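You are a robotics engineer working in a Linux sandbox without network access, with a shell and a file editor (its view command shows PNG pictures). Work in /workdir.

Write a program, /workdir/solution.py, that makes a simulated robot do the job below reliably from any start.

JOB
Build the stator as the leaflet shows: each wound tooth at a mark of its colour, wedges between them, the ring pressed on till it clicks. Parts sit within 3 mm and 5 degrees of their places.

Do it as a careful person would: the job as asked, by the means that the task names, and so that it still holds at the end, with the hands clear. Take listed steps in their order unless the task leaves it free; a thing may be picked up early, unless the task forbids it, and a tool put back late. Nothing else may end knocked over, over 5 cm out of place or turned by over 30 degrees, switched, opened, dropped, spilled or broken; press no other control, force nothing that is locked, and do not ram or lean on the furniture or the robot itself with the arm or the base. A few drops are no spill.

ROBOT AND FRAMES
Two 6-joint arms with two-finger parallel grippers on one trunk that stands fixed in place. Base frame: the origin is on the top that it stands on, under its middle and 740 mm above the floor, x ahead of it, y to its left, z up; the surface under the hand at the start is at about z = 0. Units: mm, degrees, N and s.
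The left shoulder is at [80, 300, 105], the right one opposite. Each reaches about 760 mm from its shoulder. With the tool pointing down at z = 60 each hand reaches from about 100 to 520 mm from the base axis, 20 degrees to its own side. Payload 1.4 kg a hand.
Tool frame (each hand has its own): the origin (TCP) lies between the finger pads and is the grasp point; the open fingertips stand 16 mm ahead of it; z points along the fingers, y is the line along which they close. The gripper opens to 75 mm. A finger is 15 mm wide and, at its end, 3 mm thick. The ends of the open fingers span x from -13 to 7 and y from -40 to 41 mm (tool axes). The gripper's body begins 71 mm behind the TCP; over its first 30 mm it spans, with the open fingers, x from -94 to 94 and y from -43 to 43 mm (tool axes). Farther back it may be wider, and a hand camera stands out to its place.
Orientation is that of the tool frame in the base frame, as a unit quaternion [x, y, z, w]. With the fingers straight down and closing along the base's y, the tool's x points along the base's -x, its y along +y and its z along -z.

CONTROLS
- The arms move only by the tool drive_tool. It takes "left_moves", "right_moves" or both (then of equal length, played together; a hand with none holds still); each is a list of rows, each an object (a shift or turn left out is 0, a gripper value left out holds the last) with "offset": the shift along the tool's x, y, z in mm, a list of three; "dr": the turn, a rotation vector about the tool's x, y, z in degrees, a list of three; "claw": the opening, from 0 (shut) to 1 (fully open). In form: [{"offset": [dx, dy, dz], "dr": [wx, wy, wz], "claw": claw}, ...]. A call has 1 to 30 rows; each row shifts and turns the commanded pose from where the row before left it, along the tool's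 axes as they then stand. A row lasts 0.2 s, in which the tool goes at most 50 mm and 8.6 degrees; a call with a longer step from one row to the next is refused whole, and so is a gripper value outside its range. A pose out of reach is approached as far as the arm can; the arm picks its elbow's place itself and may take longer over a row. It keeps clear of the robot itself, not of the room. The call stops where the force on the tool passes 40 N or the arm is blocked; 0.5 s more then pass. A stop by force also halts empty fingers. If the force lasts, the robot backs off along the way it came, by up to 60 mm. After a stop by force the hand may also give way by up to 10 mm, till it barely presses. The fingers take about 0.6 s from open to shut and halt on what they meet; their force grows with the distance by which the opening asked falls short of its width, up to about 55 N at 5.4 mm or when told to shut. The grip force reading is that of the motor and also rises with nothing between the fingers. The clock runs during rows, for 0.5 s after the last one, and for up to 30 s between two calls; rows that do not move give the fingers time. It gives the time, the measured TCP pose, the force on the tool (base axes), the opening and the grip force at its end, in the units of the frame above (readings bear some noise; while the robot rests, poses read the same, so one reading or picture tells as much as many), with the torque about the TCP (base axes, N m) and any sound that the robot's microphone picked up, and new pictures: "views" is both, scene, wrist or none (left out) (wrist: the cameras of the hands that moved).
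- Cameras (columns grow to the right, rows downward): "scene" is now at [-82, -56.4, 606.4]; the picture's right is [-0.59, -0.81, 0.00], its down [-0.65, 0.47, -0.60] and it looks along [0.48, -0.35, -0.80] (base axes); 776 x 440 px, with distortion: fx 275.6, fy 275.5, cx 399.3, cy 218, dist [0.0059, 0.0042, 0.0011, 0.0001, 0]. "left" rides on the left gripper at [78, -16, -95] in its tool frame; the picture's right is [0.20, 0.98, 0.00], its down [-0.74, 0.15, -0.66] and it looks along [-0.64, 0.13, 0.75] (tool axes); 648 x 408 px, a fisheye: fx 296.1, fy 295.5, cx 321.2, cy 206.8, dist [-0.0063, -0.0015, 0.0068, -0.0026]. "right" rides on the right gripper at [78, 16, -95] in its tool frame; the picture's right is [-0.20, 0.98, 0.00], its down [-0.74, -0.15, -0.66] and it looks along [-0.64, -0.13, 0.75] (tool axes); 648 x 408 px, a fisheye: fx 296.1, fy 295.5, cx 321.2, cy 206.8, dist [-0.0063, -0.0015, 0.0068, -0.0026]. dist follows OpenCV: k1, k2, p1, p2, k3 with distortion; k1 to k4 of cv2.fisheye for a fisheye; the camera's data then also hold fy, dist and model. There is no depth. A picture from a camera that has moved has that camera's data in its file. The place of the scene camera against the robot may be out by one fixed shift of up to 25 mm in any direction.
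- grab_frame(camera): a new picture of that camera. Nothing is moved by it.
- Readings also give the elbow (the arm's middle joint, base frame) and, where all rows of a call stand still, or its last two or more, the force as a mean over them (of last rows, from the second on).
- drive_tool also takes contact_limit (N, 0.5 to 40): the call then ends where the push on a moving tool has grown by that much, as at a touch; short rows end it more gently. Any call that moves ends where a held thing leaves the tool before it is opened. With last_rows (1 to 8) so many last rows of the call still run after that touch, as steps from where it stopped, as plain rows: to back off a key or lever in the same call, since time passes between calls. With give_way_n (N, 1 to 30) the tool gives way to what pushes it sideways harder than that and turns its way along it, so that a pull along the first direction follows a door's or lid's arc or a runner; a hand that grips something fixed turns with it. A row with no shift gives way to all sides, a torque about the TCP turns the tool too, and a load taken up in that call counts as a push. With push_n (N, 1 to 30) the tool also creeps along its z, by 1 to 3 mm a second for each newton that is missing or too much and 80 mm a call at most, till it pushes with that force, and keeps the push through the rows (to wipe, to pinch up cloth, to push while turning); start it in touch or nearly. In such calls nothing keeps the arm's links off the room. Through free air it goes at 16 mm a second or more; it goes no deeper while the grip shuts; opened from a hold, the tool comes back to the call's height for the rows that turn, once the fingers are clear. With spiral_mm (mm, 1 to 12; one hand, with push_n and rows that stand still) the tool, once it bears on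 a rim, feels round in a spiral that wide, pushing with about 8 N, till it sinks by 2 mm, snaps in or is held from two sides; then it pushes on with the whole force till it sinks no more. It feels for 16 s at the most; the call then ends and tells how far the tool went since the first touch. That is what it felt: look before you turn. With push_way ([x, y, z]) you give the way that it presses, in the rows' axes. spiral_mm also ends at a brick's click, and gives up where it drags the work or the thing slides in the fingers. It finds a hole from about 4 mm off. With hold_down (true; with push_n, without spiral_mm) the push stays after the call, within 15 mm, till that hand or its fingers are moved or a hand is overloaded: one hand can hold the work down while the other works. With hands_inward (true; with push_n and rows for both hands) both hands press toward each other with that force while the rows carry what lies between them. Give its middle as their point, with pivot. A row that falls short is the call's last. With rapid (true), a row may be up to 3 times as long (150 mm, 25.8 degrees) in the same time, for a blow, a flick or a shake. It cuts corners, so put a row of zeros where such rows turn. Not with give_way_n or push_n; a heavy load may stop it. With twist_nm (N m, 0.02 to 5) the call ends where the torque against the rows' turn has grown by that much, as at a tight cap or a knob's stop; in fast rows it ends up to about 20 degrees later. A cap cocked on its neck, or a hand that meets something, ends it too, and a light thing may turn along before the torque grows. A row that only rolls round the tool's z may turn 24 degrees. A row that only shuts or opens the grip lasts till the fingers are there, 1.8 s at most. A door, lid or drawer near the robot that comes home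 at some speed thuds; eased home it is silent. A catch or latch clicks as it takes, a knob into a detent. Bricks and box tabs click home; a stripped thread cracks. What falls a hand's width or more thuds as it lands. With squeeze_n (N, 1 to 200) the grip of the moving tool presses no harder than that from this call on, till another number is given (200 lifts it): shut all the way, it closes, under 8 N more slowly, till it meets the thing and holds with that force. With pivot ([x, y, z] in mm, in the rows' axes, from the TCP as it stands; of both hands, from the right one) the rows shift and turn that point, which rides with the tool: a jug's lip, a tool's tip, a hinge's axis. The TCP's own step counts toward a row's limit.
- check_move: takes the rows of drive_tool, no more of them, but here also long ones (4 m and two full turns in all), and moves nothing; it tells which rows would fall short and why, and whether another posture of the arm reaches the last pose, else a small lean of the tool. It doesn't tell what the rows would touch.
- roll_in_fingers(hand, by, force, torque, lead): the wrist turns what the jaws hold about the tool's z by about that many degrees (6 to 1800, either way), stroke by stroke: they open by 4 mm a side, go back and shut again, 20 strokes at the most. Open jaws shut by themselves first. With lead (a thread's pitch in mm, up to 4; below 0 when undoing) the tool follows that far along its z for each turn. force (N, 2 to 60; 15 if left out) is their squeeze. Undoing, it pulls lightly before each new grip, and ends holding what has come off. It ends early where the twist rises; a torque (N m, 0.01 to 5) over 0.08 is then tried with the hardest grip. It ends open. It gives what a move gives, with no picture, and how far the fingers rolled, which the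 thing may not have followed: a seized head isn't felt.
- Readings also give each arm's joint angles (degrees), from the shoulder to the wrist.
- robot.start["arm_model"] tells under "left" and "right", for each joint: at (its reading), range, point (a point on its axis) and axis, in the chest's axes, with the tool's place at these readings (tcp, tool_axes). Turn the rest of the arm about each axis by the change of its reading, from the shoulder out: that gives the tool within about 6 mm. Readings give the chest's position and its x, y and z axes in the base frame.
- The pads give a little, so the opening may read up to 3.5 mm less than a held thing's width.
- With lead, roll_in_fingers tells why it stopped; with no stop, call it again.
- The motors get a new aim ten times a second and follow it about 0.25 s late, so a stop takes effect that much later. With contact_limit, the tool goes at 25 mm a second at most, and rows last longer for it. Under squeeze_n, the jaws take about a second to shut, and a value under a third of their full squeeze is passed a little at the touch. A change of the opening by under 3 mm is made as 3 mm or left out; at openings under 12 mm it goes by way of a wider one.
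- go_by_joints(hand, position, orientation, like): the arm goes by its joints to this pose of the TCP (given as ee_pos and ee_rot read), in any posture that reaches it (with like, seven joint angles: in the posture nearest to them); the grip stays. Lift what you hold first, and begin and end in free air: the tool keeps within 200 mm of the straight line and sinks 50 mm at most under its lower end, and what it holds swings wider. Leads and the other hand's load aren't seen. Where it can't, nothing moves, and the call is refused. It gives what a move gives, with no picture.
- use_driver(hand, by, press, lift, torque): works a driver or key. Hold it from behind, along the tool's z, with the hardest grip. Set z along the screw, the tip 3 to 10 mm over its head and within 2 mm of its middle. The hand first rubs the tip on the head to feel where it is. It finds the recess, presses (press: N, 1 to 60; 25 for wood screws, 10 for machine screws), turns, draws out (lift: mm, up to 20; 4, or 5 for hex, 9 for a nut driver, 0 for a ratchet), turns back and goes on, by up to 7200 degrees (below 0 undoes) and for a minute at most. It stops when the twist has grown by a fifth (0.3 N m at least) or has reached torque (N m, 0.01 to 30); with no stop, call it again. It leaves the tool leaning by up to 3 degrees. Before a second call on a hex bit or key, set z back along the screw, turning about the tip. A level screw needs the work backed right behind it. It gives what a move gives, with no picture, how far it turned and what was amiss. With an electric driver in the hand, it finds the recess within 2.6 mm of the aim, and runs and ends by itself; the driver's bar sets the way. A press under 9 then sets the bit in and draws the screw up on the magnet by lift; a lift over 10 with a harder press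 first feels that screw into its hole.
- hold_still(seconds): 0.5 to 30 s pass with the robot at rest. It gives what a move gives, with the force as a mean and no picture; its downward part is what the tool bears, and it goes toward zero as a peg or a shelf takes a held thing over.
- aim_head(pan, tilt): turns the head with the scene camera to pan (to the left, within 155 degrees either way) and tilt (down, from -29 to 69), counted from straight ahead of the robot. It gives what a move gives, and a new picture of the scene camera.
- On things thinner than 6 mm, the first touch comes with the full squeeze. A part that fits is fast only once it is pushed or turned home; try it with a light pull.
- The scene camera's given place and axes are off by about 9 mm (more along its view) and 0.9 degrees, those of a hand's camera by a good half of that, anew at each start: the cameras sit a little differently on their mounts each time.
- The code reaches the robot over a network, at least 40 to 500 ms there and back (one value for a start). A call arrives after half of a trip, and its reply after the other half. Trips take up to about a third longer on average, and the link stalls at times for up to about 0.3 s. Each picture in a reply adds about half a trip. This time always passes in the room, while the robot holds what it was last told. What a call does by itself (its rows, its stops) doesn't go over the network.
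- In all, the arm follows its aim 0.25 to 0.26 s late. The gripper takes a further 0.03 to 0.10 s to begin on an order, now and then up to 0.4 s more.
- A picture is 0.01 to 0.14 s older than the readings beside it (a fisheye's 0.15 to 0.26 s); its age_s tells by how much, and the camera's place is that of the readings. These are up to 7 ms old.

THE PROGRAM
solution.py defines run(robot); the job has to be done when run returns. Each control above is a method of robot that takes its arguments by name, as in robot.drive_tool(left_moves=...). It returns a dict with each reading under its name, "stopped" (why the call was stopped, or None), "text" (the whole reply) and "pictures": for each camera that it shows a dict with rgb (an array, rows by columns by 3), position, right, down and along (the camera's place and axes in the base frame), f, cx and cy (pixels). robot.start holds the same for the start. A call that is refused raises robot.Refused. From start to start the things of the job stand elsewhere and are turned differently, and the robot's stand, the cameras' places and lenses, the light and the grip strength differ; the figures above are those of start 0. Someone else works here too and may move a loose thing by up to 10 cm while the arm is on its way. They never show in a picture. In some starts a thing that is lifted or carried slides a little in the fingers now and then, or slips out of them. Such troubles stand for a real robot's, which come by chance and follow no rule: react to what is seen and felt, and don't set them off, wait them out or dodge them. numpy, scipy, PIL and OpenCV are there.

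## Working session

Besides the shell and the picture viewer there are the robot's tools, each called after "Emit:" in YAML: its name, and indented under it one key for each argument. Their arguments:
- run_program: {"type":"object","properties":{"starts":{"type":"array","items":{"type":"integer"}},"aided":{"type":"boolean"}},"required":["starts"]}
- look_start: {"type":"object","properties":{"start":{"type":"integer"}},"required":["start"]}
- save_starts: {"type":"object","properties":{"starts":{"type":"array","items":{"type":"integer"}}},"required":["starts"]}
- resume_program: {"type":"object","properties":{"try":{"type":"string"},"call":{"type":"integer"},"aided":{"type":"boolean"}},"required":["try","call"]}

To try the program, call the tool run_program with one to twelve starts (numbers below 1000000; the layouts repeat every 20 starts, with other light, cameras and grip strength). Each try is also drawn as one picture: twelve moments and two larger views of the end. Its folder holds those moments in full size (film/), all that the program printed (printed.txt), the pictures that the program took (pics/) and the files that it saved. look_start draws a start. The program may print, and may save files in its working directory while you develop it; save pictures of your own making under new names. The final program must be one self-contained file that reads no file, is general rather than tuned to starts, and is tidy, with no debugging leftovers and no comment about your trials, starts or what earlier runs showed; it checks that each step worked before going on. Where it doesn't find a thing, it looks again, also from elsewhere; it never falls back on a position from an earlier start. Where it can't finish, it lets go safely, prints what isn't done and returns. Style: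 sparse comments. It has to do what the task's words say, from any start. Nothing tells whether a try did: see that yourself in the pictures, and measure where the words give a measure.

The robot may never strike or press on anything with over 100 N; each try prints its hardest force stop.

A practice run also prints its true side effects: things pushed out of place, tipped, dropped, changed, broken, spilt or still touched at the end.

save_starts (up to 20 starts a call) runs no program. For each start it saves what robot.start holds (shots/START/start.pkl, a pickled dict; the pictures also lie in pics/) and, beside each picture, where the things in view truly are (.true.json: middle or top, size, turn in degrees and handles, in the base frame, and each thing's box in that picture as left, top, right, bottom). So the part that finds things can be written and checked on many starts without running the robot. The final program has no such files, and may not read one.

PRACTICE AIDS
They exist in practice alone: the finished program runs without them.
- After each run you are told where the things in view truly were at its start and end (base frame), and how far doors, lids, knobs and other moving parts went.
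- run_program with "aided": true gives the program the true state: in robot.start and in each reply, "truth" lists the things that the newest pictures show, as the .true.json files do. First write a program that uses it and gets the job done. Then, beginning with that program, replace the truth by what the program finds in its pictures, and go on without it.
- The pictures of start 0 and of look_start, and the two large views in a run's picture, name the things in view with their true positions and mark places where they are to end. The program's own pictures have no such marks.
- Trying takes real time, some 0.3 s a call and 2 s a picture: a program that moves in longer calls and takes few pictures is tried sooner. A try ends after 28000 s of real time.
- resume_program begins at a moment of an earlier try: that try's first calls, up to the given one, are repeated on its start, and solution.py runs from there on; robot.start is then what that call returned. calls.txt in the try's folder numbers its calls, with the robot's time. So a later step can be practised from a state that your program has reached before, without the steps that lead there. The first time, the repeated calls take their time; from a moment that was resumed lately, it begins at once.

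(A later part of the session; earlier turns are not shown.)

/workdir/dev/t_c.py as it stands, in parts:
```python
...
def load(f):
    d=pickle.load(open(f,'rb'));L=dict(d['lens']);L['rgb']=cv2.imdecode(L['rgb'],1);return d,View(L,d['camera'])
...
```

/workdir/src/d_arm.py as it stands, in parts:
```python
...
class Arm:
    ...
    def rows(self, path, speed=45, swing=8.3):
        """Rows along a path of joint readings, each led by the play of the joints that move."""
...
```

View /tmp/a.png

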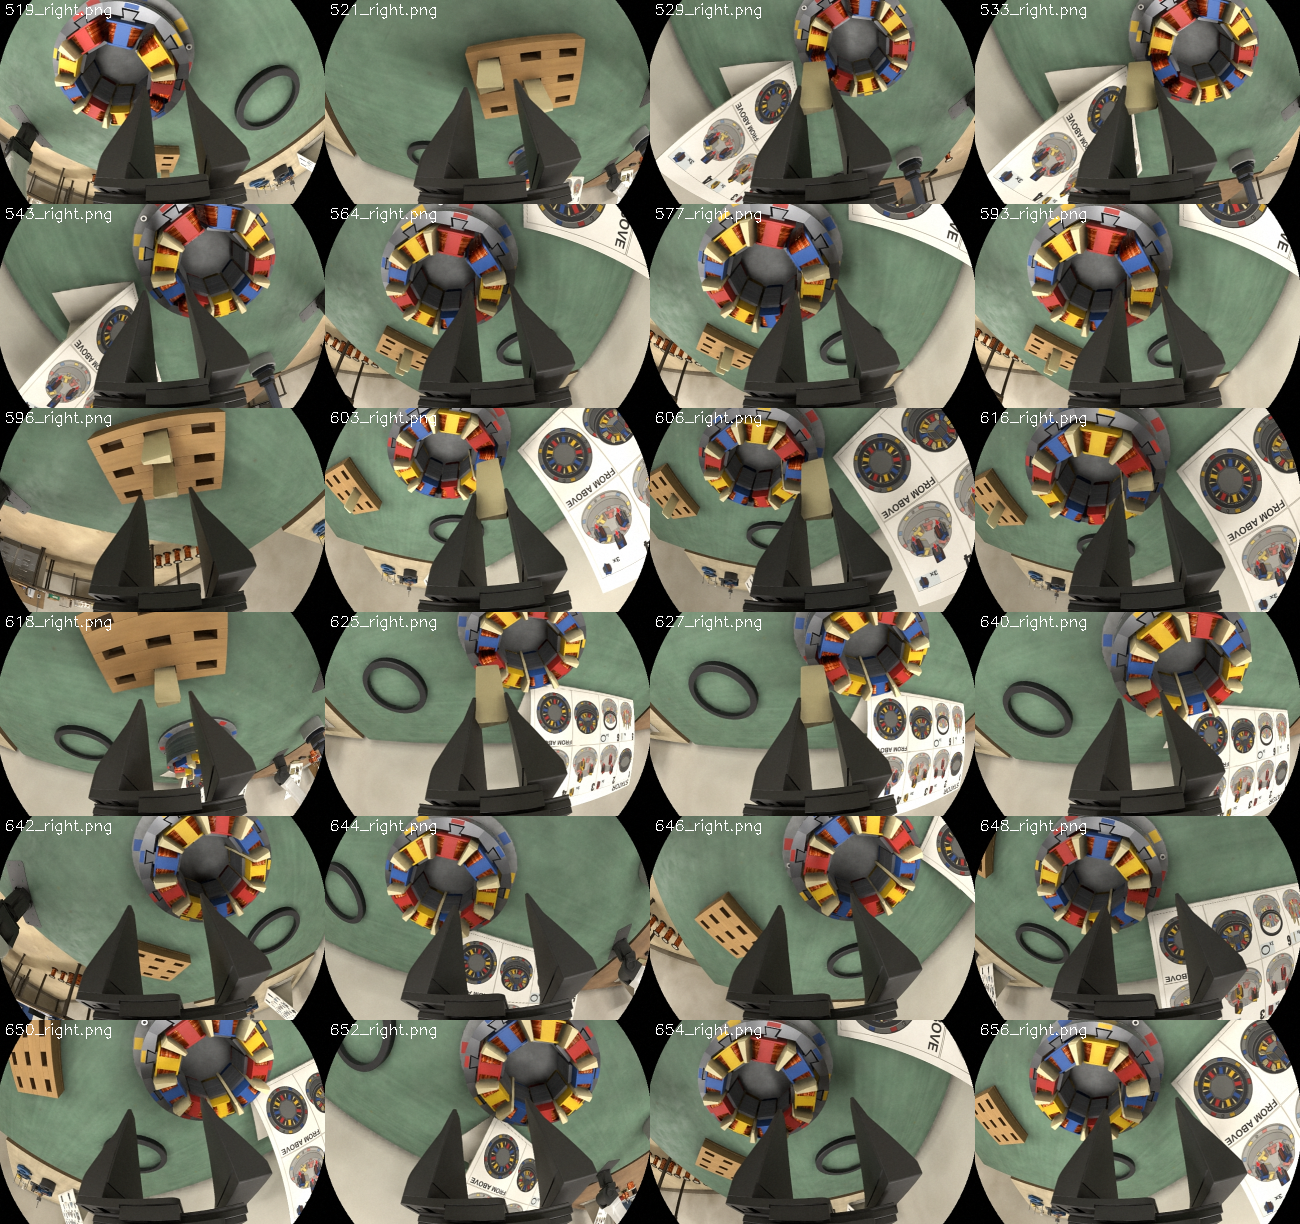

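```bash
cd /workdir; ls dev; cat dev/build.py; wc -l src/*
```

```text
RES
__pycache__
a.png
b.png
ba.py
base.py
build.py
dbg.py
dr.sh
dry.py
e.py
ed.py
fake.py
final.py
fitfinger.py
h.pkl
ins.py
kin0.py
layouts.pkl
lg.sh
lm.py
lv.sh
m.py
m0.png
m12.png
m16.png
m4.png
m8.png
mm.py
mo.py
models0.py
mont.py
mount.pkl
mount.py
p1.py
p2.py
p3.py
p4.py
p5.py
plot.py
r1.py
res.py
ringdet.py
self.pkl
sol.py
sol_old.py
t.pkl
t.py
t1.py
t2.py
t3.py
t4.py
t5.py
t6.py
t7.py
t8.py
t_c.py
t_c2.py
t_flip.py
t_flip2.py
t_leaf.py
t_r.py
t_ref.py
t_scene.py
t_self.py
t_self2.py
t_w.py
t_w2.py
t_w3.py
tv.pkl
u.py
vis.py
w1.pkl
w1.py
wr.py
wr2.py
x_cap.py
x_drop.py
x_drop2.py
x_few.py
x_fric.py
x_ins.py
x_near.py
x_pitch.py
x_press.py
x_ring.py
x_self.py
x_servo.py
x_shove.py
x_t.py
x_wdrop.py
import sys,glob
parts=[open(f).read() for f in sorted(glob.glob('/workdir/src/[a-z]_*.py'))]
src=''.join(parts)
open('/workdir/dev/sol.py','w').write(src)
for e in sys.argv[1:]: src+='\n\n'+open(f'/workdir/dev/{e}.py').read()
open('/workdir/solution.py','w').write(src)
compile(src,'solution.py','exec')
   118 src/a_geom.py
   198 src/b_shapes.py
   171 src/c_vision.py
   361 src/d_arm.py
   208 src/e_find.py
   142 src/f_plan.py
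   851 src/g_job.py
  2049 total
```

```bash
cd /workdir; cat src/c_vision.py
```

```text
# ---------------------------------------------------------------- pictures

def camera_pose(picture):
    M = shift(*picture['position'])
    u, _, v = np.linalg.svd(np.array([picture[axis] for axis in ('right', 'down', 'along')]).T)
    M[:3, :3] = u @ v
    return M


def ramp(x, width):
    return np.float32(np.clip(0.5 + x / width, 0, 1))


def sample(image, uv):
    uv = np.float32(uv)
    return cv2.remap(image, uv[..., 0].copy(), uv[..., 1].copy(), cv2.INTER_LINEAR)


class View:
    """A picture, its camera's pose, and for each material a map of where it shows."""

    def __init__(self, picture, camera, blockers=()):
        self.lens, self.camera, self.blockers = picture, camera, list(blockers)
        self.rgb = np.float32(picture['rgb'])
        smooth = cv2.GaussianBlur(self.rgb, (0, 0), 0.7)
        log, value = np.log(smooth + 6), smooth.max(2)
        a, b = log[..., 0] - log[..., 1], log[..., 2] - log[..., 1]
        green = (a < -0.08) & (a > -0.45) & (b < -0.03) & (b > -0.45) & (value > 40)
        bright = 240
        if green.sum() > 500:  # the mat tells the colour cast and the exposure
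            a, b = a - np.median(a[green]) - 0.18, b - np.median(b[green]) - 0.16
            bright = min(bright, 1.42 * np.median(value[green]))
        lit, glare = ramp(value - 22, 14), ramp(value - bright, 20) * ramp(0.07 - b, 0.08)
        woody = ramp(a - np.interp(value, (150, 200), (0.18, 0.125)), 0.08)
        self.maps = {
            RED: ramp(a - 0.45, 0.25) * ramp(b + 0.08 + 0.3 * a, 0.2) * lit,
            YELLOW: ramp(-b - 0.62, 0.3) * ramp(0.05 - a - 0.3 * b, 0.2) * lit,
            BLUE: ramp(b - a - 0.4, 0.3) * ramp(b - 0.12, 0.15) * lit,
            COPPER: ramp(a - 0.3, 0.2) * ramp(-b - 0.08 - 0.3 * a, 0.2) * ramp(a + 0.3 * b - 0.05, 0.2),
            CREAM: (np.maximum(ramp(-b - 0.15, 0.1), glare) * ramp(b + 0.62, 0.2) * ramp(a + 0.07, 0.08) * (1 - woody)
                    * ramp(value - 55, 30)),
            WOOD: woody * ramp(0.6 - a, 0.2) * ramp(-b - 0.2, 0.1),
            MAT: ramp(-a - 0.09, 0.1) * ramp(-b - 0.06, 0.1) * lit,
            STEEL: ramp(0.14 - np.hypot(a, b), 0.12)}
        self.maps[DARK] = self.maps[STEEL] * ramp(125 - value, 50)

    def project(self, points):
        """Pixels of points in the camera's frame."""
        k, (x, y, z) = self.lens['dist'], np.moveaxis(points, -1, 0)
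        if self.lens['model'] == 'fisheye':
            r = np.hypot(x, y) + 1e-9
            t = np.arctan2(r, z)
            scale = t * np.polyval([*k[::-1], 1], t * t) / r
            u, v = x * scale, y * scale
        else:
            x, y = x / np.maximum(z, 1e-6), y / np.maximum(z, 1e-6)
            r2 = x * x + y * y
            scale = np.polyval([k[4], k[1], k[0], 1], r2)
            u = x * scale + 2 * k[2] * x * y + k[3] * (r2 + 2 * x * x)
            v = y * scale + 2 * k[3] * x * y + k[2] * (r2 + 2 * y * y)
        return np.stack([self.lens['f'] * u + self.lens['cx'], self.lens['fy'] * v + self.lens['cy']], -1)

    def pixels(self, points):
        return self.project(apply(inv(self.camera), points))

    def inside(self, uv, margin=4):
        height, width = self.rgb.shape[:2]
        u, v = uv[..., 0], uv[..., 1]
        ok = (u > margin) & (u < width - 1 - margin) & (v > margin) & (v < height - 1 - margin)
        if self.lens['model'] == 'fisheye':
            ok &= np.hypot(u - self.lens['cx'], v - self.lens['cy']) < 315 - margin
        return ok

    def overhead(self, points, z, image):
        """An image as it looks from above, at the ground points, if all it shows lay at height z."""
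        uv = self.pixels(np.dstack([points, np.full(points.shape[:2], z)]))
        return sample(image, np.where(self.inside(uv, 0)[..., None], uv, -9))

    def bodies(self, others):
        return [(shape, inv(self.camera) @ M) for shape, M in others] + self.blockers

    def outline(self, shape, M, others):
        """The shape's visible edge points that border a key material, with the materials on both sides."""
        M = inv(self.camera) @ M
        points, bodies = apply(M, shape.points), [(shape, M)] + self.bodies(others)
        distance, rays = np.linalg.norm(points, axis=1), unit(points)
        across = np.cross(rays, shape.tangents @ M[:3, :3].T)
        i = np.flatnonzero(self.inside(self.project(points)) & (np.linalg.norm(across, axis=1) > 0.25))
        across = unit(across)

        def beside(px):
            pairs = np.vstack([rays[i] + across[i] * side * px / self.lens['f'] for side in (-1, 1)])
            return (x.reshape(2, -1) for x in cast(unit(pairs), bodies))

        depth, near = beside(0.15)
        key = np.isin(near, shape.keys) & (np.abs(depth - distance[i]) < 1)
        ok = (near[0] != near[1]) & key.any(0) & (depth.min(0) > distance[i] - 1) & (near != HAND).all(0)
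        i, near, key = i[ok], near[:, ok], key[:, ok]
        _, far = beside(2)
        ok = ((far == near) | (~key & (far != near[::-1]) & (far != HAND))).all(0)
        i, near, first = i[ok], near[:, ok], key[0, ok]
        outward = across[i] * np.where(first, 1, -1)[:, None] @ M[:3, :3]
        return i, outward, np.where(first, near[0], near[1]), np.where(first, near[1], near[0])

    def edges(self, shape, M, others, reach):
        """For each outline point: the edge found within reach pixels, its normal and a weight."""
        i, outward, inner, outer = self.outline(shape, M, others)
        if not len(i):
            return np.zeros((0, 3)), np.zeros((0, 2)), np.zeros((0, 2)), np.zeros(0)
        points = shape.points[i]
        uv = self.pixels(apply(M, points))
        along = unit(self.pixels(apply(M, points + 0.1 * shape.tangents[i])) - uv)
        normal = along[:, ::-1] * [1, -1]
        normal *= np.sign(((self.pixels(apply(M, points + 0.1 * outward)) - uv) * normal).sum(1))[:, None]
        steps = np.arange(-2 * reach - 7, 2 * reach + 8) / 2
        lines = uv[:, None] + steps[:, None] * normal[:, None]

        def profile(image, k):
            return sum(sample(image, lines[k] + side * along[k, None]) for side in (-1, 0, 1)) / 3

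        def fall(materials):
            values = np.zeros(lines.shape[:2], np.float32)
            for material in set(materials) & set(self.maps):
                values[materials == material] = profile(self.maps[material], materials == material)
            return cv2.filter2D(values, -1, np.float32([[1, 1, 1, 0.5, 0, -0.5, -1, -1, -1]]) / 3.5)

        step, rows = fall(inner), np.arange(len(i))
        merit = step * (1 - 0.5 * fall(np.where(outer == NONE, MAT, outer))) * np.exp(-0.35 * (steps / reach) ** 2)
        j = merit[:, 7:-7].argmax(1) + 7
        weight = np.clip(2.5 * step[rows, j] - 0.4, 0, 1) * self.inside(lines[rows, j], 2)
        colours = profile(self.rgb, rows)[rows[:, None], j[:, None] + np.arange(-6, 7)]
        level = (colours * (colours[:, 1:4].mean(1) - colours[:, -4:-1].mean(1))[:, None]).sum(2)
        slope = level[:, :-2] - level[:, 2:]
        k = slope[:, 1:-1].argmax(1) + 1
        a, b, c = slope[rows, k - 1], slope[rows, k], slope[rows, k + 1]
        found = steps[j] + (k - 5 + np.clip(0.5 * (a - c) / np.minimum(a - 2 * b + c, -1e-6), -0.5, 0.5)) / 2
        return points, uv + found[:, None] * normal, normal, weight


class Fit:
    """The pose that lays a shape's outline on the edges in one or more views.

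    sights: pairs of view and shape; spread: how far the guess may be off, in the shape's axes.
    """

    def __init__(self, sights, guess, spread, others=(), reaches=(8, 5, 3, 2)):
        prior = np.diag(1 / np.square(spread, dtype=float))
        self.pose, self.score, self.count, self.information = guess, 0, 0, prior
        for reach in reaches:
            found = [(view, *view.edges(shape, self.pose, others, reach)) for view, shape in sights]
            weight = np.concatenate([edge[-1] for edge in found])
            if len(weight) < 8:
                return
            points = np.vstack([edge[1] for edge in found])
            for k in range(1, 5):
                error = self.errors(found, self.pose)
                pull = np.stack([self.errors(found, self.pose @ shift(*d / 100)) - error for d in np.eye(3)], 1) * 100
                J, scale = np.c_[pull, np.radians(np.cross(points, pull))], max(0.5, 0.6 * reach / k)
                w = weight / (1 + (error / scale) ** 2) / max(1, scale) ** 2
                self.information = J.T @ (J * w[:, None]) + prior
                step = np.linalg.solve(self.information, J.T @ (w * error) + prior @ to_vector(inv(guess) @ self.pose))
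                self.pose = self.pose @ from_vector(-step)
        self.count = (weight * (np.abs(self.errors(found, self.pose)) < 1)).sum()
        self.score = self.count / len(weight)

    @staticmethod
    def errors(found, M):
        return np.concatenate([((view.pixels(apply(M, points)) - uv) * normal).sum(1)
                               for view, points, uv, normal, _ in found])
```

```bash
cd /workdir; cat dev/dbg.py; grep -n "def likeliest" -B2 -A22 src/*.py | cut -d- -f3- | cut -c1-170; grep -n "WEDGE" src/b_shapes.py
```

```text
import pickle as _pk, time as _tm, traceback as _tb
np.set_printoptions(precision=1,suppress=True,linewidth=200)
_LOG=[None]
def log(o):
    if _LOG[0] is None: _LOG[0]=open('log.txt','w')
    _LOG[0].write(o+'\n');_LOG[0].flush()
class Tap:
    def __init__(s,robot):
        s._r=robot;s.start=robot.start;s.n=0;s.truth=robot.start.get('truth');s.Refused=robot.Refused;s.t=0
    def __getattr__(s,name):
        f=getattr(s._r,name)
        def g(**k):
            s.n+=1;r=f(**k);s.t=r.get('time_s',s.t)
            if r.get('pictures') and 'truth' in r: s.truth=r['truth']
            extra=[l for l in r['text'].split('\n') if not l.startswith(('left_','right_','time_s','chest','head pan','left joints','right joints','truth','stops so far')) and l.strip()]
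            if extra and name in('drive_tool','hold_still'): log('   #%d %s'%(s.n,' | '.join(extra)[:300]))
            return r
        return g
_K=[0]
def keep(name,view,**data):
    lens={k:v for k,v in view.lens.items()};lens['rgb']=cv2.imencode('.png',lens['rgb'])[1]
    _pk.dump(dict(lens=lens,camera=view.camera,truth=ROB[0].truth,**data),open('v%03d_%s.pkl'%(_K[0],name),'wb'))
def paint(view,bodies,others=(),sc=2):
    im=cv2.resize((255*(view.rgb/255.)**.75).astype(np.uint8),None,fx=sc,fy=sc,interpolation=cv2.INTER_CUBIC)
    for k,(sh,M) in enumerate(bodies):
        P,uv,n,w=view.edges(sh,M,list(others)+[b for j,b in enumerate(bodies) if j!=k],2)
        if not len(P): continue
        u=view.pixels(apply(M,P));e=((u-uv)*n).sum(1)
        for a,ww,ee in zip(u,w,e): cv2.circle(im,tuple(np.round((a+.5)*sc-.5).astype(int)),1,(0,255,255) if ww>.3 and abs(ee)<1 else (255,0,255),-1)
    return im
def snap(name,view,bodies,others=()):
    _K[0]+=1;cv2.imwrite('s%03d_%s.jpg'%(_K[0],name),paint(view,bodies,others)[:,:,::-1],[1,85])
def near(robot,M,word=''):
    L=[t for t in robot.truth or [] if word in t['name']]
    if not L: return None
    t=min(L,key=lambda t:np.linalg.norm(np.array(t['centre'][:2])-M[:2,3]));return t
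def truer(rb,t):
    te=np.array([x['centre'][:2] for x in rb.truth if 'tooth' in x['name'] and abs(x['centre'][2]-42)<2])
    return np.linalg.norm(te.mean(0)-t['centre'][:2])-57.4 if len(te)==9 and 'wedge' in t['name'] else np.nan
ROB=[None];T0=_tm.time()
def f1(v): return '['+' '.join('%.1f'%x for x in np.ravel(v))+']'
def judge(job):
    T=ROB[0].truth or []
    te=[t for t in T if 'tooth' in t['name'] and np.linalg.norm(np.array(t['centre'][:2])-job.housing[:2,3])<80]
    if len(te)<9: return 'teeth in %d'%len(te)
    P=np.array([t['centre'] for t in te]);c=P[:,:2].mean(0);an=np.arctan2(*(P[:,:2]-c).T[::-1]);y0=np.degrees(np.angle(np.exp(9j*an).mean()))/9
    o=''
    for word,off,r0,z0 in(('tooth',0,58.8,42),('wedge',20,57.4,47)):
        E=[]
        for t in T:
            if word not in t['name']: continue
            d=np.array(t['centre'][:2])-c;a=bearing(d);n=round((a-y0-off)/40)*40+y0+off
            e=apply(turn('z',-n),[*d,t['centre'][2]])-[r0,0,z0];E.append([*e,(t['yaw']-n+180)%360-180,t['tilt'] if np.isscalar(t['tilt']) else 0])
        E=np.array(E);o+=' %s min %s max %s'%(word,f1(E.min(0)),f1(E.max(0)))
    return o
def note(tag,*a):
    rb=ROB[0];o=''
    if rb is None: return
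    if tag=='inspect':
        view,part,worth,M=a;o='%.2f'%worth
        if M is not None:
            o+=' %s yaw %.0f tilt %.0f up %s moved %.0f'%(f1(Part(part.kind,M).middle),bearing(M[:,0]),tilt(M),f1(M[2,:2]),np.linalg.norm(Part(part.kind,M).middle-part.middle));t=near(rb,M,part.kind.name.split()[0])
            if t and 30<tilt(M)<150: o+=' TRUE %s %s'%(f1(t['centre']),t['tilt'])
            snap(tag,view,[(part.kind.shape,M)])
        else: snap(tag,view,[])
        if worth<.3 or 30<tilt(part.pose)<150: keep(tag,view,pose=part.pose,kind=part.kind.name,tool=view.camera)
    elif tag=='cap':
        view,part,M,ev,job=a;t=near(rb,M,part.kind.name.split()[0]);face=M[:3,2]@unit(view.camera[:3,3]-apply(M,(0,0,34)))
        o='%.0f trust %.0f facing %.2f tilt %.0f -> %.0f TRUE %s'%(ev,part.trust,face,tilt(M),tilt(M) if ev>=0 else 180-tilt(M),t and t['tilt'])
        if tilt(M)>30 or ev<80: snap(tag,view,[(part.kind.shape,M@part.kind.twins[int(ev<0)])]);keep(tag,view,pose=M,kind=part.kind.name)
    elif tag=='closer':
        view,part,fit,share=a;o='%.2f %.2f %s'%(share,fit.score,f1(np.r_[fit.pose[:3,3]-part.pose[:3,3],twist(fit.pose,part.pose)]));snap(tag,view,[(part.kind.shape,fit.pose)]);keep(tag,view,pose=part.pose,kind=part.kind.name,housing=part.pose)
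    elif tag=='rack':
        view,part,fit,fits,shape,job=a;o='%.2f %s both %s votes %.2f'%(fit.score,f1(to_vector(job.rack)[[0,1,5]]),' '.join('%.2f/%d'%(f.score,f.count) for f in fits),job.votes);snap(tag,view,[(shape,job.rack)])
    elif tag=='plan':
        part,pick,goal,job=a;o='%s %s %s w%.0f cost %.1f roll %.0f tilt %.0f -> %s'%(part.kind.name,f1(part.middle[:2]),pick.arm.hand,pick.width,pick.cost,pick.arm.solve(pick.tool)[5],tilt(pick.tool@DOWN),'seat %.0f'%bearing(goal.pose[:,0]) if isinstance(goal,Seat) else 'table')
    elif tag=='grip':
        arm,pick=a;o='w %.1f off %s'%(arm.width,f1(to_vector(inv(pick.tool)@arm.pose)[:3]))
    elif tag=='held':
        view,arm,held,job=a;d=to_vector(inv(arm.pose@arm.hold)@held.pose);job._h='%.2f dhold %s'%(held.score,f1(d))
        if held.score<.5 or np.abs(d).max()>6:
            snap(tag,view,[(arm.held.kind.shape,held.pose)]);keep(tag,view,held=held.pose,housing=job.housing,tool=arm.pose,hold=arm.hold,width=arm.width,kind=arm.held.kind.name,filled=[[s.filled for s in st] for st in job.steps]);o=job._h
        else: return
    elif tag=='sight':
        view,arm,housing,job=a;o='%s H %.2f dH %s'%(job._h,housing.score,f1(to_vector(inv(job.housing)@housing.pose)[:3]));snap(tag,view,[(arm.held.kind.shape,arm.pose@arm.hold),(HOUSING,housing.pose)],job.stator(housing.pose))
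    elif tag=='down':
        E,=a;arm,seat=E.arm,E.seat;e=inv(E.housing@seat.pose)@arm.pose@arm.hold;d=seat.kind.mouth-apply(seat.pose@e,seat.kind.nose)[2]
        o='depth %.1f of %.1f nose %s rot %s F %s'%(d,seat.kind.mouth-E.deepest(),f1((apply(e,seat.kind.nose)-seat.kind.nose)[:2]),f1(to_vector(e)[3:]),f1(arm.reply[arm.hand+'_ft_force']))
        if getattr(E,'_o',0)==o: return
        E._o=o
    elif tag=='confirm':
        view,H,fits,b,seat,job=a;o='%.2f %s at %s'%(H.score,' '.join('%.0f'%(100*f.score) for f in fits),f1(to_vector(inv(H.pose@seat.pose)@b.pose)));snap(tag,view,[(seat.kind.shape,b.pose),(HOUSING,H.pose)],job.stator(H.pose,seat));keep(tag,view,housing=H.pose,seat=seat.pose,filled=[[s.filled for s in st] for st in job.steps])
        save(job)
        t=near(rb,job.housing@seat.pose,seat.kind.name.split()[0])
        if t and np.linalg.norm(np.array(t['centre'][:2])-(job.housing@seat.pose)[:2,3])<22: o+=' TRUE r %.1f'%truer(rb,t)+' z %s dyaw %.0f tilt %s'%(t['centre'][2],(t['yaw']-bearing((job.housing@seat.pose)[:,0])+180)%360-180,t['tilt'])
    elif tag=='ring':
        view,H,ring,seat,job=a;o='%.2f %.2f at %s dH %s'%(H.score,ring.score,f1(to_vector(inv(H.pose@seat.pose)@ring.pose)),f1(to_vector(inv(job.housing)@H.pose)[:3]));snap(tag,view,[(RING,ring.pose),(HOUSING,H.pose)],job.stator(H.pose,seat));keep(tag,view,housing=H.pose,ring=ring.pose)
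    elif tag in('survey','search'):
        job,view=a;o=' '.join('%s%s%s'%(p.kind.name[:3],f1(p.middle[:2]),'' if tilt(p.pose)<30 else 'L') for p in job.loose if p.pocket is None)+' rack %s'%(job.rack is not None and f1(job.rack[:2,3]))+(' state '+f1(job.frame.state) if tag=='survey' else '')
        snap(tag,view,job.bodies());keep(tag,view,housing=job.housing,filled=[[s.filled for s in st] for st in job.steps],pockets=job.pockets);save(job)
    elif tag=='trouble':
        t,job=a;o=str(t)+' @'+' '.join(f1(x.pose[:3,3]) for x in job.arms if not x.parked)
        for x in job.arms:
            if not x.parked: v=x.look();snap(tag,v,[]);keep(tag,v,housing=job.housing,tool=x.pose,width=x.width,filled=[[s.filled for s in st] for st in job.steps])
    elif tag=='stiff':
        arms,r=a
        for x in arms:
            J=np.array([to_vector(shift(*-x.pose[:3,3])@x.pose_at(x.q+d/100)@inv(x.pose)@shift(*x.pose[:3,3])) for d in np.eye(6)])*100
            tau=-(np.degrees(J[:,:3])@np.array(r[x.hand+'_ft_force'])/1000+J[:,3:]@np.array(r[x.hand+'_ft_torque']))
            o+='\n      lag %s tau %s'%(f1(x.lag),np.array2string(tau,precision=2))
    elif tag=='end':
        job,=a
        if job.frame: rb.grab_frame(camera='scene');o='filled %s clicked %s t %.0f '%([sum(s.filled for s in st) for st in job.steps],job.clicked,rb.t)+judge(job)
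    else: o=' '.join(f1(x) if isinstance(x,(np.ndarray,list)) and len(x) and not isinstance(x[0],str) else '%.2f'%x if isinstance(x,float) else str(x) for x in a)
    log('#%d s%d %.0fs %s %s'%(rb.n,_K[0],_tm.time()-T0,tag,o))
def save(job):
    K=TEETH+[WEDGES,RINGS]
    _pk.dump(dict(state=job.frame.state,cov=job.frame.covariance,rack=job.rack,free=np.packbits(job.free),mat=np.packbits(job.mat),heading=job.heading,leaflet=job.leaflet,votes=job.votes,pockets=job.pockets,
      loose=[(K.index(p.kind),p.pose,p.pocket) for p in job.loose],filled=[[s.filled for s in st] for st in job.steps],mishaps=job.mishaps,
      arms=[(a.mount,a.aloft,a.parked,a.lag) for a in job.arms]),open('state_%d.pkl'%ROB[0].n,'wb'))
def restore(robot,path):
    K=TEETH+[WEDGES,RINGS];d=_pk.load(open(path,'rb'))
    st=dict(robot.start);pics={}
    for h in('left','right'): pics[h]=robot.grab_frame(camera=h)['pictures'][h]
    st['pictures']=pics;robot.start=st
    job=Job(robot);job.frame=Frame(job.arms,np.eye(4));job.frame.state,job.frame.covariance=d['state'],d['cov']
    for k,(a,v) in enumerate(zip(job.arms,d['arms'])): a.mount,a.aloft,a.parked,a.lag=v;a.aloft=a.aloft is True or a.parked;a.offsets=d['state'][6*k:6*k+6]
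    job.votes=d.get('votes',0);job.rack,job.pockets=d['rack'],d['pockets'];job.prepared=True;job.leaflet=job.arms[0].leaflet=job.arms[1].leaflet=d.get('leaflet')
    job.free=d['free'] if d['free'].ndim==2 else np.unpackbits(d['free'])[:GROUND[...,0].size].reshape(GROUND.shape[:2])>0
    job.mat=np.unpackbits(d['mat'])[:GROUND[...,0].size].reshape(GROUND.shape[:2])>0 if 'mat' in d else job.free;job.heading=d.get('heading',None if job.rack is None else job.rack[:3,0])
    job.loose=[Part(K[k],M,p) for k,M,p in d['loose']]
    for st,f in zip(job.steps,d['filled']):
        for s,x in zip(st,f): s.filled=x
    job.mishaps=d.get('mishaps',[])
    for p in job.loose:
        if p.pocket is not None: p.pocket=next(q for q in job.pockets if np.allclose(q,p.pocket))
    return job
_run=run
def run(robot):
    ROB[0]=Tap(robot)
    try: _run(ROB[0])
    except Exception: log(_tb.format_exc());print('crash')


src/e_find.py:15:def likeliest(view, shape, fit, rivals, others, bias):
    """The given fit, unless one from a rival pose explains the picture better by more than the bias."""
    to_camera, key = inv(view.camera), shape.keys[0]
    rays = fan(apply(to_camera @ fit.pose, shape.middle), np.linspace(-1.7, 1.7, 110) * shape.radius)
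    uv, rays = view.project(rays), rays.reshape(-1, 3)
    behind, material = cast(rays, view.bodies(others))
    evidence = ((sample(view.maps[key], uv) - 0.4) * view.inside(uv, 0)).ravel() * (material != key)

    def cover(M):
        depth, label = cast(rays, [(shape, to_camera @ M)])
        return max(1, evidence[(label == key) & (depth < behind)].sum())

    fits = [Fit([(view, shape)], M, (3, 3, 4, 3, 3, 3), others, (6, 3, 2)) for M in sorted(rivals, key=cover)[-6:]]
    return max([fit, *fits], key=lambda each: cover(each.pose) * (0.3 + each.score) * (bias if each is fit else 1))


def match(view, shape, guesses, radius, others=()):
    """Slides each guess over the table to where the shape explains the picture best. Best first."""
    to_camera = inv(view.camera)
    centre = apply(to_camera @ guesses[0], shape.middle)
    distance = np.linalg.norm(centre)
    step = max(shape.radius / 26, 0.7 * distance / view.lens['f'])
    n, slack = int(1.1 * shape.radius / step) + 2, int(radius / step)
119:WEDGE = Shape([(np.vstack([taper((-12.3, 12.3), (2.2, 5.1), (4.1, 73.9)),
173:        return self.kind is WEDGES and abs(self.pose[2, 1]) > 0.9
194:WEDGES = Kind('wedge', WEDGE, [(shift(0, 0, 60) @ turn('z', 90), 24.6, 0, True), (shift(0, 0, 60), 8, 3, True)],
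195:              [lying(WEDGE, 97), np.eye(4), lying(WEDGE, 0)], [shift(z=78) @ turn('x', 180)],
```

```bash
cd /workdir; cat src/b_shapes.py | sed -n 60,198p; cat dev/res.py; cat dev/lv.sh dev/lg.sh
```

```text
def box(*spans):
    return np.array(list(itertools.product(*spans)), float)


def taper(xs, halves, zs):
    return np.vstack([box([x], (-w, w), zs) for x, w in zip(xs, halves)])


def rounded(x, half, zs, ry, rz):
    arc = np.linspace(0, np.pi / 2, 4)
    return np.array([[x, side * (half + ry * (np.cos(t) - 1)), z + up * rz * (np.sin(t) - 1)]
                     for side in (-1, 1) for z, up in zip(zs, (-1, 1)) for t in arc])


def arc(radius, angles, zs):
    return np.array([[radius * np.cos(a), radius * np.sin(a), z] for a in np.radians(angles) for z in zs])


def tooth_solids(colour):
    """Origin in the middle of the foot, the dovetail toward +x. Only its top bears a coloured cap."""
    def flange(xs, half):
        return np.vstack([rounded(x, half, (0, 68), 3.8, 3.8) for x in xs])
    winding = np.vstack([rounded(-12.6, 12.7, (0.6, 67.4), 5.7, 9), rounded(7.5, 17.6, (0.6, 67.4), 10.6, 9)])
    steel = (13.4, 54.6)
    return [(flange((-14.5, -12.6), 13.35), colour), (flange((7.5, 9.5), 18.2), colour),
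            (box((-12.6, 7.5), (-7, 7), (60, 68)), colour), (winding, COPPER),
            (taper((-18.3, -14.5), (13.9, 8.1), steel), STEEL), (box((9.5, 10.9), (-6.8, 6.8), steel), STEEL),
            (taper((10.9, 19.5), (3.8, 7), steel), STEEL)]


def housing_solids():
    """Origin on the table, a red slot toward +x."""
    solids = [(arc(102.4, range(0, 360, 5), (0, 8.8)), STEEL)]
    for k in range(9):
        wall = np.vstack([arc(85.4, range(-20, 21, 5), (8.8, RIM)), box([69.4], (-25.3, 25.3), (8.8, RIM))])
        for corners, material in ((wall, STEEL), (box((79, 85), (-7, 7), (RIM - 0.1, RIM + 0.1)), COLOURS[k % 3]),
                                  (box((88.1, 100.3), (-9, 9), (8.7, 8.9)), COLOURS[k % 3])):
            solids.append((apply(turn('z', 40 * k), corners), material))
    return solids


def fingers_shape(opening, material=HAND):
    """The roots stay of the material HAND, whose edges are never sought."""
    levels = [((-8.5, 3.6), (-0.07, 2.8), 16), ((-31.8, 3.5), (0.7, 7.7), -10.8),
              ((-63.1, 3.7), (3.07, 21.7), -45), ((-63.1, 3.7), (3.07, 21.7), -55)]
    solids = []
    for side in (-1, 1):
        cuts = [box(xs, [side * (opening / 2 + y) for y in ys], [z]) for xs, ys, z in levels]
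        solids += [(np.vstack(pair), each) for *pair, each in zip(cuts, cuts[1:], (material, material, HAND))]
    return Shape(solids, (material,))


RIM, RACK_TOP = 62.4, 27.7
SLOTS = [turn('z', 40 * k) @ shift(58.2, 0, 8) for k in range(9)]
HOUSING = Shape(housing_solids(), COLOURS)
WOUND = Shape(housing_solids() + [(apply(slot, corners), material) for slot, colour in zip(SLOTS, COLOURS * 3)
                                  for corners, material in tooth_solids(colour)], COLOURS)  # with all its teeth
# Origin in the middle of the foot, the thick edge toward +x.
WEDGE = Shape([(np.vstack([taper((-12.3, 12.3), (2.2, 5.1), (4.1, 73.9)),
                           taper((-10.4, 10.5), (1.5, 3.9), (0, 78))]), CREAM)], (CREAM,))
# Origin in the middle of the lower edge; it leans back toward +x.
LEAFLET = Shape([(apply(turn('y', 30), box((-5, 10), (-235, 235), (0, 300))), NONE)])
RACK = Shape([(box((-78, 78), (-58, 58), (0, RACK_TOP)), WOOD)], (WOOD,))
POCKETS = [shift(52 * i, 40 * j, 6) for i in (-1, 0, 1) for j in (-1, 0, 1)]
RING = Shape([(np.vstack([arc(r, (a, a + 9), zs) for r in radii]), DARK)
              for radii, zs in (((73.3, 89.4), (7.5, 15)), ((86, 89.4), (0, 7.5))) for a in range(0, 360, 9)], (DARK,))


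class Kind:
    """A sort of part.

    grips: frame (y along the closing line, z toward the part's top), width, cost, whether it can seat the part
    rests: the ways it can rest on the table; twins: the turns that leave its outline the same
    capped: whether its top differs from its foot
    nose: the point that enters its seat first; mouth: the height at which it does
    swing: how far the fingers may lean along their pads and still seat it
    droop: how much lower than reckoned it may hang; crisp: the least score of a sound fit in the fingers
    least: the least worth of a finding, where other things have its colour
    """

    def __init__(self, name, shape, grips, rests, twins=(), span=360, sight=0, nose=(0, 0, 0), mouth=RIM, swing=35,
                 droop=4, crisp=0.93, least=0.0, capped=False):
        self.name, self.shape, self.grips, self.rests, self.twins = name, shape, grips, rests, [np.eye(4), *twins]
        self.span, self.sight, self.nose, self.mouth, self.swing = span, sight, np.array(nose, float), mouth, swing
        self.droop, self.crisp, self.crown = droop, crisp, np.array([3, 0, shape.corners[:, 2].max()])
        self.least, self.capped, self.equals = least, capped, self.twins[:1] if capped else self.twins

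    def upright(self, M, cosine=0.9):
        return max((M @ twin)[2, 2] for twin in self.equals) > cosine

    def standable(self, hold):
        """Whether a hand that holds it so can stand it on its foot."""
        return self.upright(DOWN @ hold, 0.4)


class Part:
    def __init__(self, kind, pose, pocket=None):
        self.kind, self.pose, self.pocket = kind, pose, pocket
        self.trust = 0  # the evidence that its cap is at the end where its pose has it

    @property
    def middle(self):
        return apply(self.pose, self.kind.shape.middle)

    @property
    def heights(self):
        """Those of what it rests on and of its top."""
        z = apply(self.pose, self.kind.shape.corners)[:, 2]
        return max(0, z.min()), z.max()

    @property
    def flat(self):
        return self.kind is WEDGES and abs(self.pose[2, 1]) > 0.9

    def overlaps(self, other):
        """Whether two findings are likely of one part."""
        return np.linalg.norm(self.middle - other.middle) < (40 if self.kind is other.kind else 26)


def lying(shape, angle):
    M = turn('y', 90) @ turn('z', -angle) @ shift(*-shape.middle)
    return shift(z=-apply(M, shape.corners)[:, 2].min()) @ M


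def tooth_kind(name, colour):
    shape = Shape(tooth_solids(colour), (colour,))
    grips = [(shift(0.6, 0, 41) @ turn('z', 90), 38, 0, True), (shift(2, 0, 44), 35, 6, False)]
    grips += [(turn('z', 90 + angle) @ shift(0, 1.8, 41), 42, 10, False) for angle in (-42, 42)]
    rests = [np.eye(4)] + [lying(shape, angle) for angle in (99, 180, 42, 0)]
    return Kind(name, shape, grips, rests, [shift(z=68) @ turn('x', 180)], sight=50, nose=(15, 0, 13.4), capped=True)


TEETH = [tooth_kind('red tooth', RED), tooth_kind('yellow tooth', YELLOW), tooth_kind('blue tooth', BLUE)]
WEDGES = Kind('wedge', WEDGE, [(shift(0, 0, 60) @ turn('z', 90), 24.6, 0, True), (shift(0, 0, 60), 8, 3, True)],
              [lying(WEDGE, 97), np.eye(4), lying(WEDGE, 0)], [shift(z=78) @ turn('x', 180)],
              sight=6, mouth=76, swing=70, droop=8, least=0.52)
RINGS = Kind('ring', RING, [(shift(81.3, 0, 12) @ turn('z', 90), 16, 0, True)], [np.eye(4)],
             [turn('z', angle) for angle in range(40, 360, 40)], span=1, swing=15, droop=28, crisp=0.4)
def run(robot):
    ROB[0]=Tap(robot);job=restore(ROB[0],open('/workdir/dev/RES').read().strip())
    job.prepare=lambda:None
    global Job
    Job=lambda robot:job
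    try: _run(ROB[0])
    except Exception: log(_tb.format_exc());print('crash')
#!/bin/bash
# lv.sh DIR FROM TO : log lines by call number
awk -v a=$2 -v b=$3 '{n=$1; sub("#","",n); if (n+0>=a && n+0<=b || $1!~/^#/) print}' /workdir/runs/$1/log.txt | grep -avE "${4:-s (check|ways|settled)}" | sed -E 's/confirm .* at/confirm/; s/^(#[0-9]+ s[0-9]+) [0-9]+s/\1/; s/ state .*//' | cut -c1-${5:-150}
#!/bin/bash
# brief digest of the logs of a run number
for d in /workdir/runs/$1_start*; do echo "== $(basename $d) searches $(grep -ac 's search' $d/log.txt) regrips $(( $(grep -ac 's regrip' $d/log.txt) / 2 )) relays $(grep -aA1 -E 's (grip|plan)' $d/log.txt | grep -aE 's (grip|plan)' | grep -aB1 ' grip ' | grep -ac table) $(grep -a 'press ' $d/log.txt | tail -1 | cut -d' ' -f4,5)"; grep -aE "trouble|end filled|Error|File|pushed|   #" $d/log.txt | grep -av "heard: snap" | sed -E 's/^(#[0-9]+ s[0-9]+) [0-9]+s/\1/' | cut -c1-${2:-190} | head -${3:-12}; done
```

```bash
cd /workdir; cat > /tmp/st.py <<'E'
import glob,re,numpy as np,pickle,collections
n=0;rows=[]
for f in sorted(glob.glob('/workdir/runs/0[45]*_start*/v*_confirm.pkl')):
    d=pickle.load(open(f,'rb'));T=d['truth']
    if not T: continue
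    if abs(d['seat'][2,3]-8)>.1 or abs(np.hypot(*d['seat'][:2,3])-57.2)>.1: continue
    n+=1
    te=np.array([x['centre'] for x in T if 'tooth' in x['name']])
    if len(te)<9: continue
    c=te[:,:2].mean(0)
    for t in T:
        if 'wedge' in t['name'] and np.linalg.norm(np.array(t['centre'][:2])-c)<70:
            if t['tilt']>2.5 or t['centre'][2]>48.5: rows.append((f.split('/')[-2],f.split('/')[-1][:4],round(float(np.linalg.norm(np.array(t['centre'][:2])-c)),1),t['centre'][2],t['tilt']))
print(n,len(rows))
by=collections.defaultdict(list)
for r in rows: by[r[0]].append(r[1:])
for k,v in by.items(): print(k,len(v),v[:3],v[-1])
print(T[-1])
E
python /tmp/st.py; grep -ah 's end filled' runs/05[0-9]_*/log.txt | sed 's/.*wedge min/w min/' | awk '{print}' | head -80 | cut -c1-80 | sort | uniq | awk -F'max' '{print $2}' | awk '{print $3,$5}' | sort | uniq -c; du -sh runs; df -h /workdir | tail -1
```

```text
2177 319
050_start165 2 [('v069', 54.4, 48.0, 3), ('v070', 54.4, 48.0, 3)] ('v070', 54.4, 48.0, 3)
051_start189 13 [('v099', 47.3, 102.0, 24), ('v100', 59.8, 103.0, 30), ('v101', 59.8, 103.0, 30)] ('v166', 40.3, 78.0, 41)
051_start203 17 [('v078', 56.4, 49.0, 0), ('v082', 56.4, 49.0, 0), ('v086', 56.4, 49.0, 0)] ('v106', 56.4, 49.0, 0)
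054_start234 8 [('v083', 56.8, 51.0, 1), ('v084', 56.8, 51.0, 1), ('v085', 56.8, 51.0, 1)] ('v090', 56.8, 51.0, 1)
056_start264 2 [('v061', 53.2, 48.0, 5), ('v062', 53.2, 48.0, 5)] ('v062', 53.2, 48.0, 5)
057_start286 40 [('v102', 59.9, 47.0, 180), ('v103', 59.7, 47.0, 180), ('v104', 58.7, 47.0, 180)] ('v153', 58.9, 47.0, 180)
057_start288 6 [('v083', 59.3, 47.0, 180), ('v084', 55.3, 47.0, 180), ('v088', 55.2, 47.0, 180)] ('v094', 55.3, 47.0, 180)
057_start292 25 [('v081', 58.4, 47.0, 180), ('v085', 58.5, 47.0, 180), ('v086', 58.5, 47.0, 180)] ('v137', 58.3, 47.0, 180)
057_start297 119 [('v113', 50.5, 47.0, 178), ('v114', 50.5, 47.0, 178), ('v115', 59.7, 47.0, 180)] ('v204', 58.1, 47.0, 180)
059_start325 43 [('v088', 55.8, 47.0, 180), ('v095', 55.8, 47.0, 180), ('v095', 59.2, 47.0, 180)] ('v131', 57.3, 47.0, 180)
059_start326 1 [('v279', 58.0, 47.0, 180)] ('v279', 58.0, 47.0, 180)
059_start332 19 [('v109', 57.3, 47.0, 180), ('v110', 57.3, 47.0, 180), ('v111', 57.3, 47.0, 180)] ('v132', 57.4, 47.0, 180)
059_start335 24 [('v137', 54.7, 47.0, 180), ('v138', 60.4, 47.0, 180), ('v139', 56.9, 47.0, 180)] ('v365', 57.4, 47.0, 180)
{'name': 'cream spacer wedge', 'centre': [365.0, -15.0, 47.0], 'size': [24.0, 10.0, 78.0], 'yaw': -80.0, 'tilt': 0, 'foot_top_z': [8.0, 86.0]}
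      5  
      5 -2.0 0.0]
     59 0.0 0.0]
      1 0.0 1.0]
      4 0.0 180.0]
      3 0.0 90.0]
      1 1.0 0.0]
      1 1.0 11.0]
      1 31.0 41.0]
17G	runs
/dev/vda        252G   19G   63G  23% /
```

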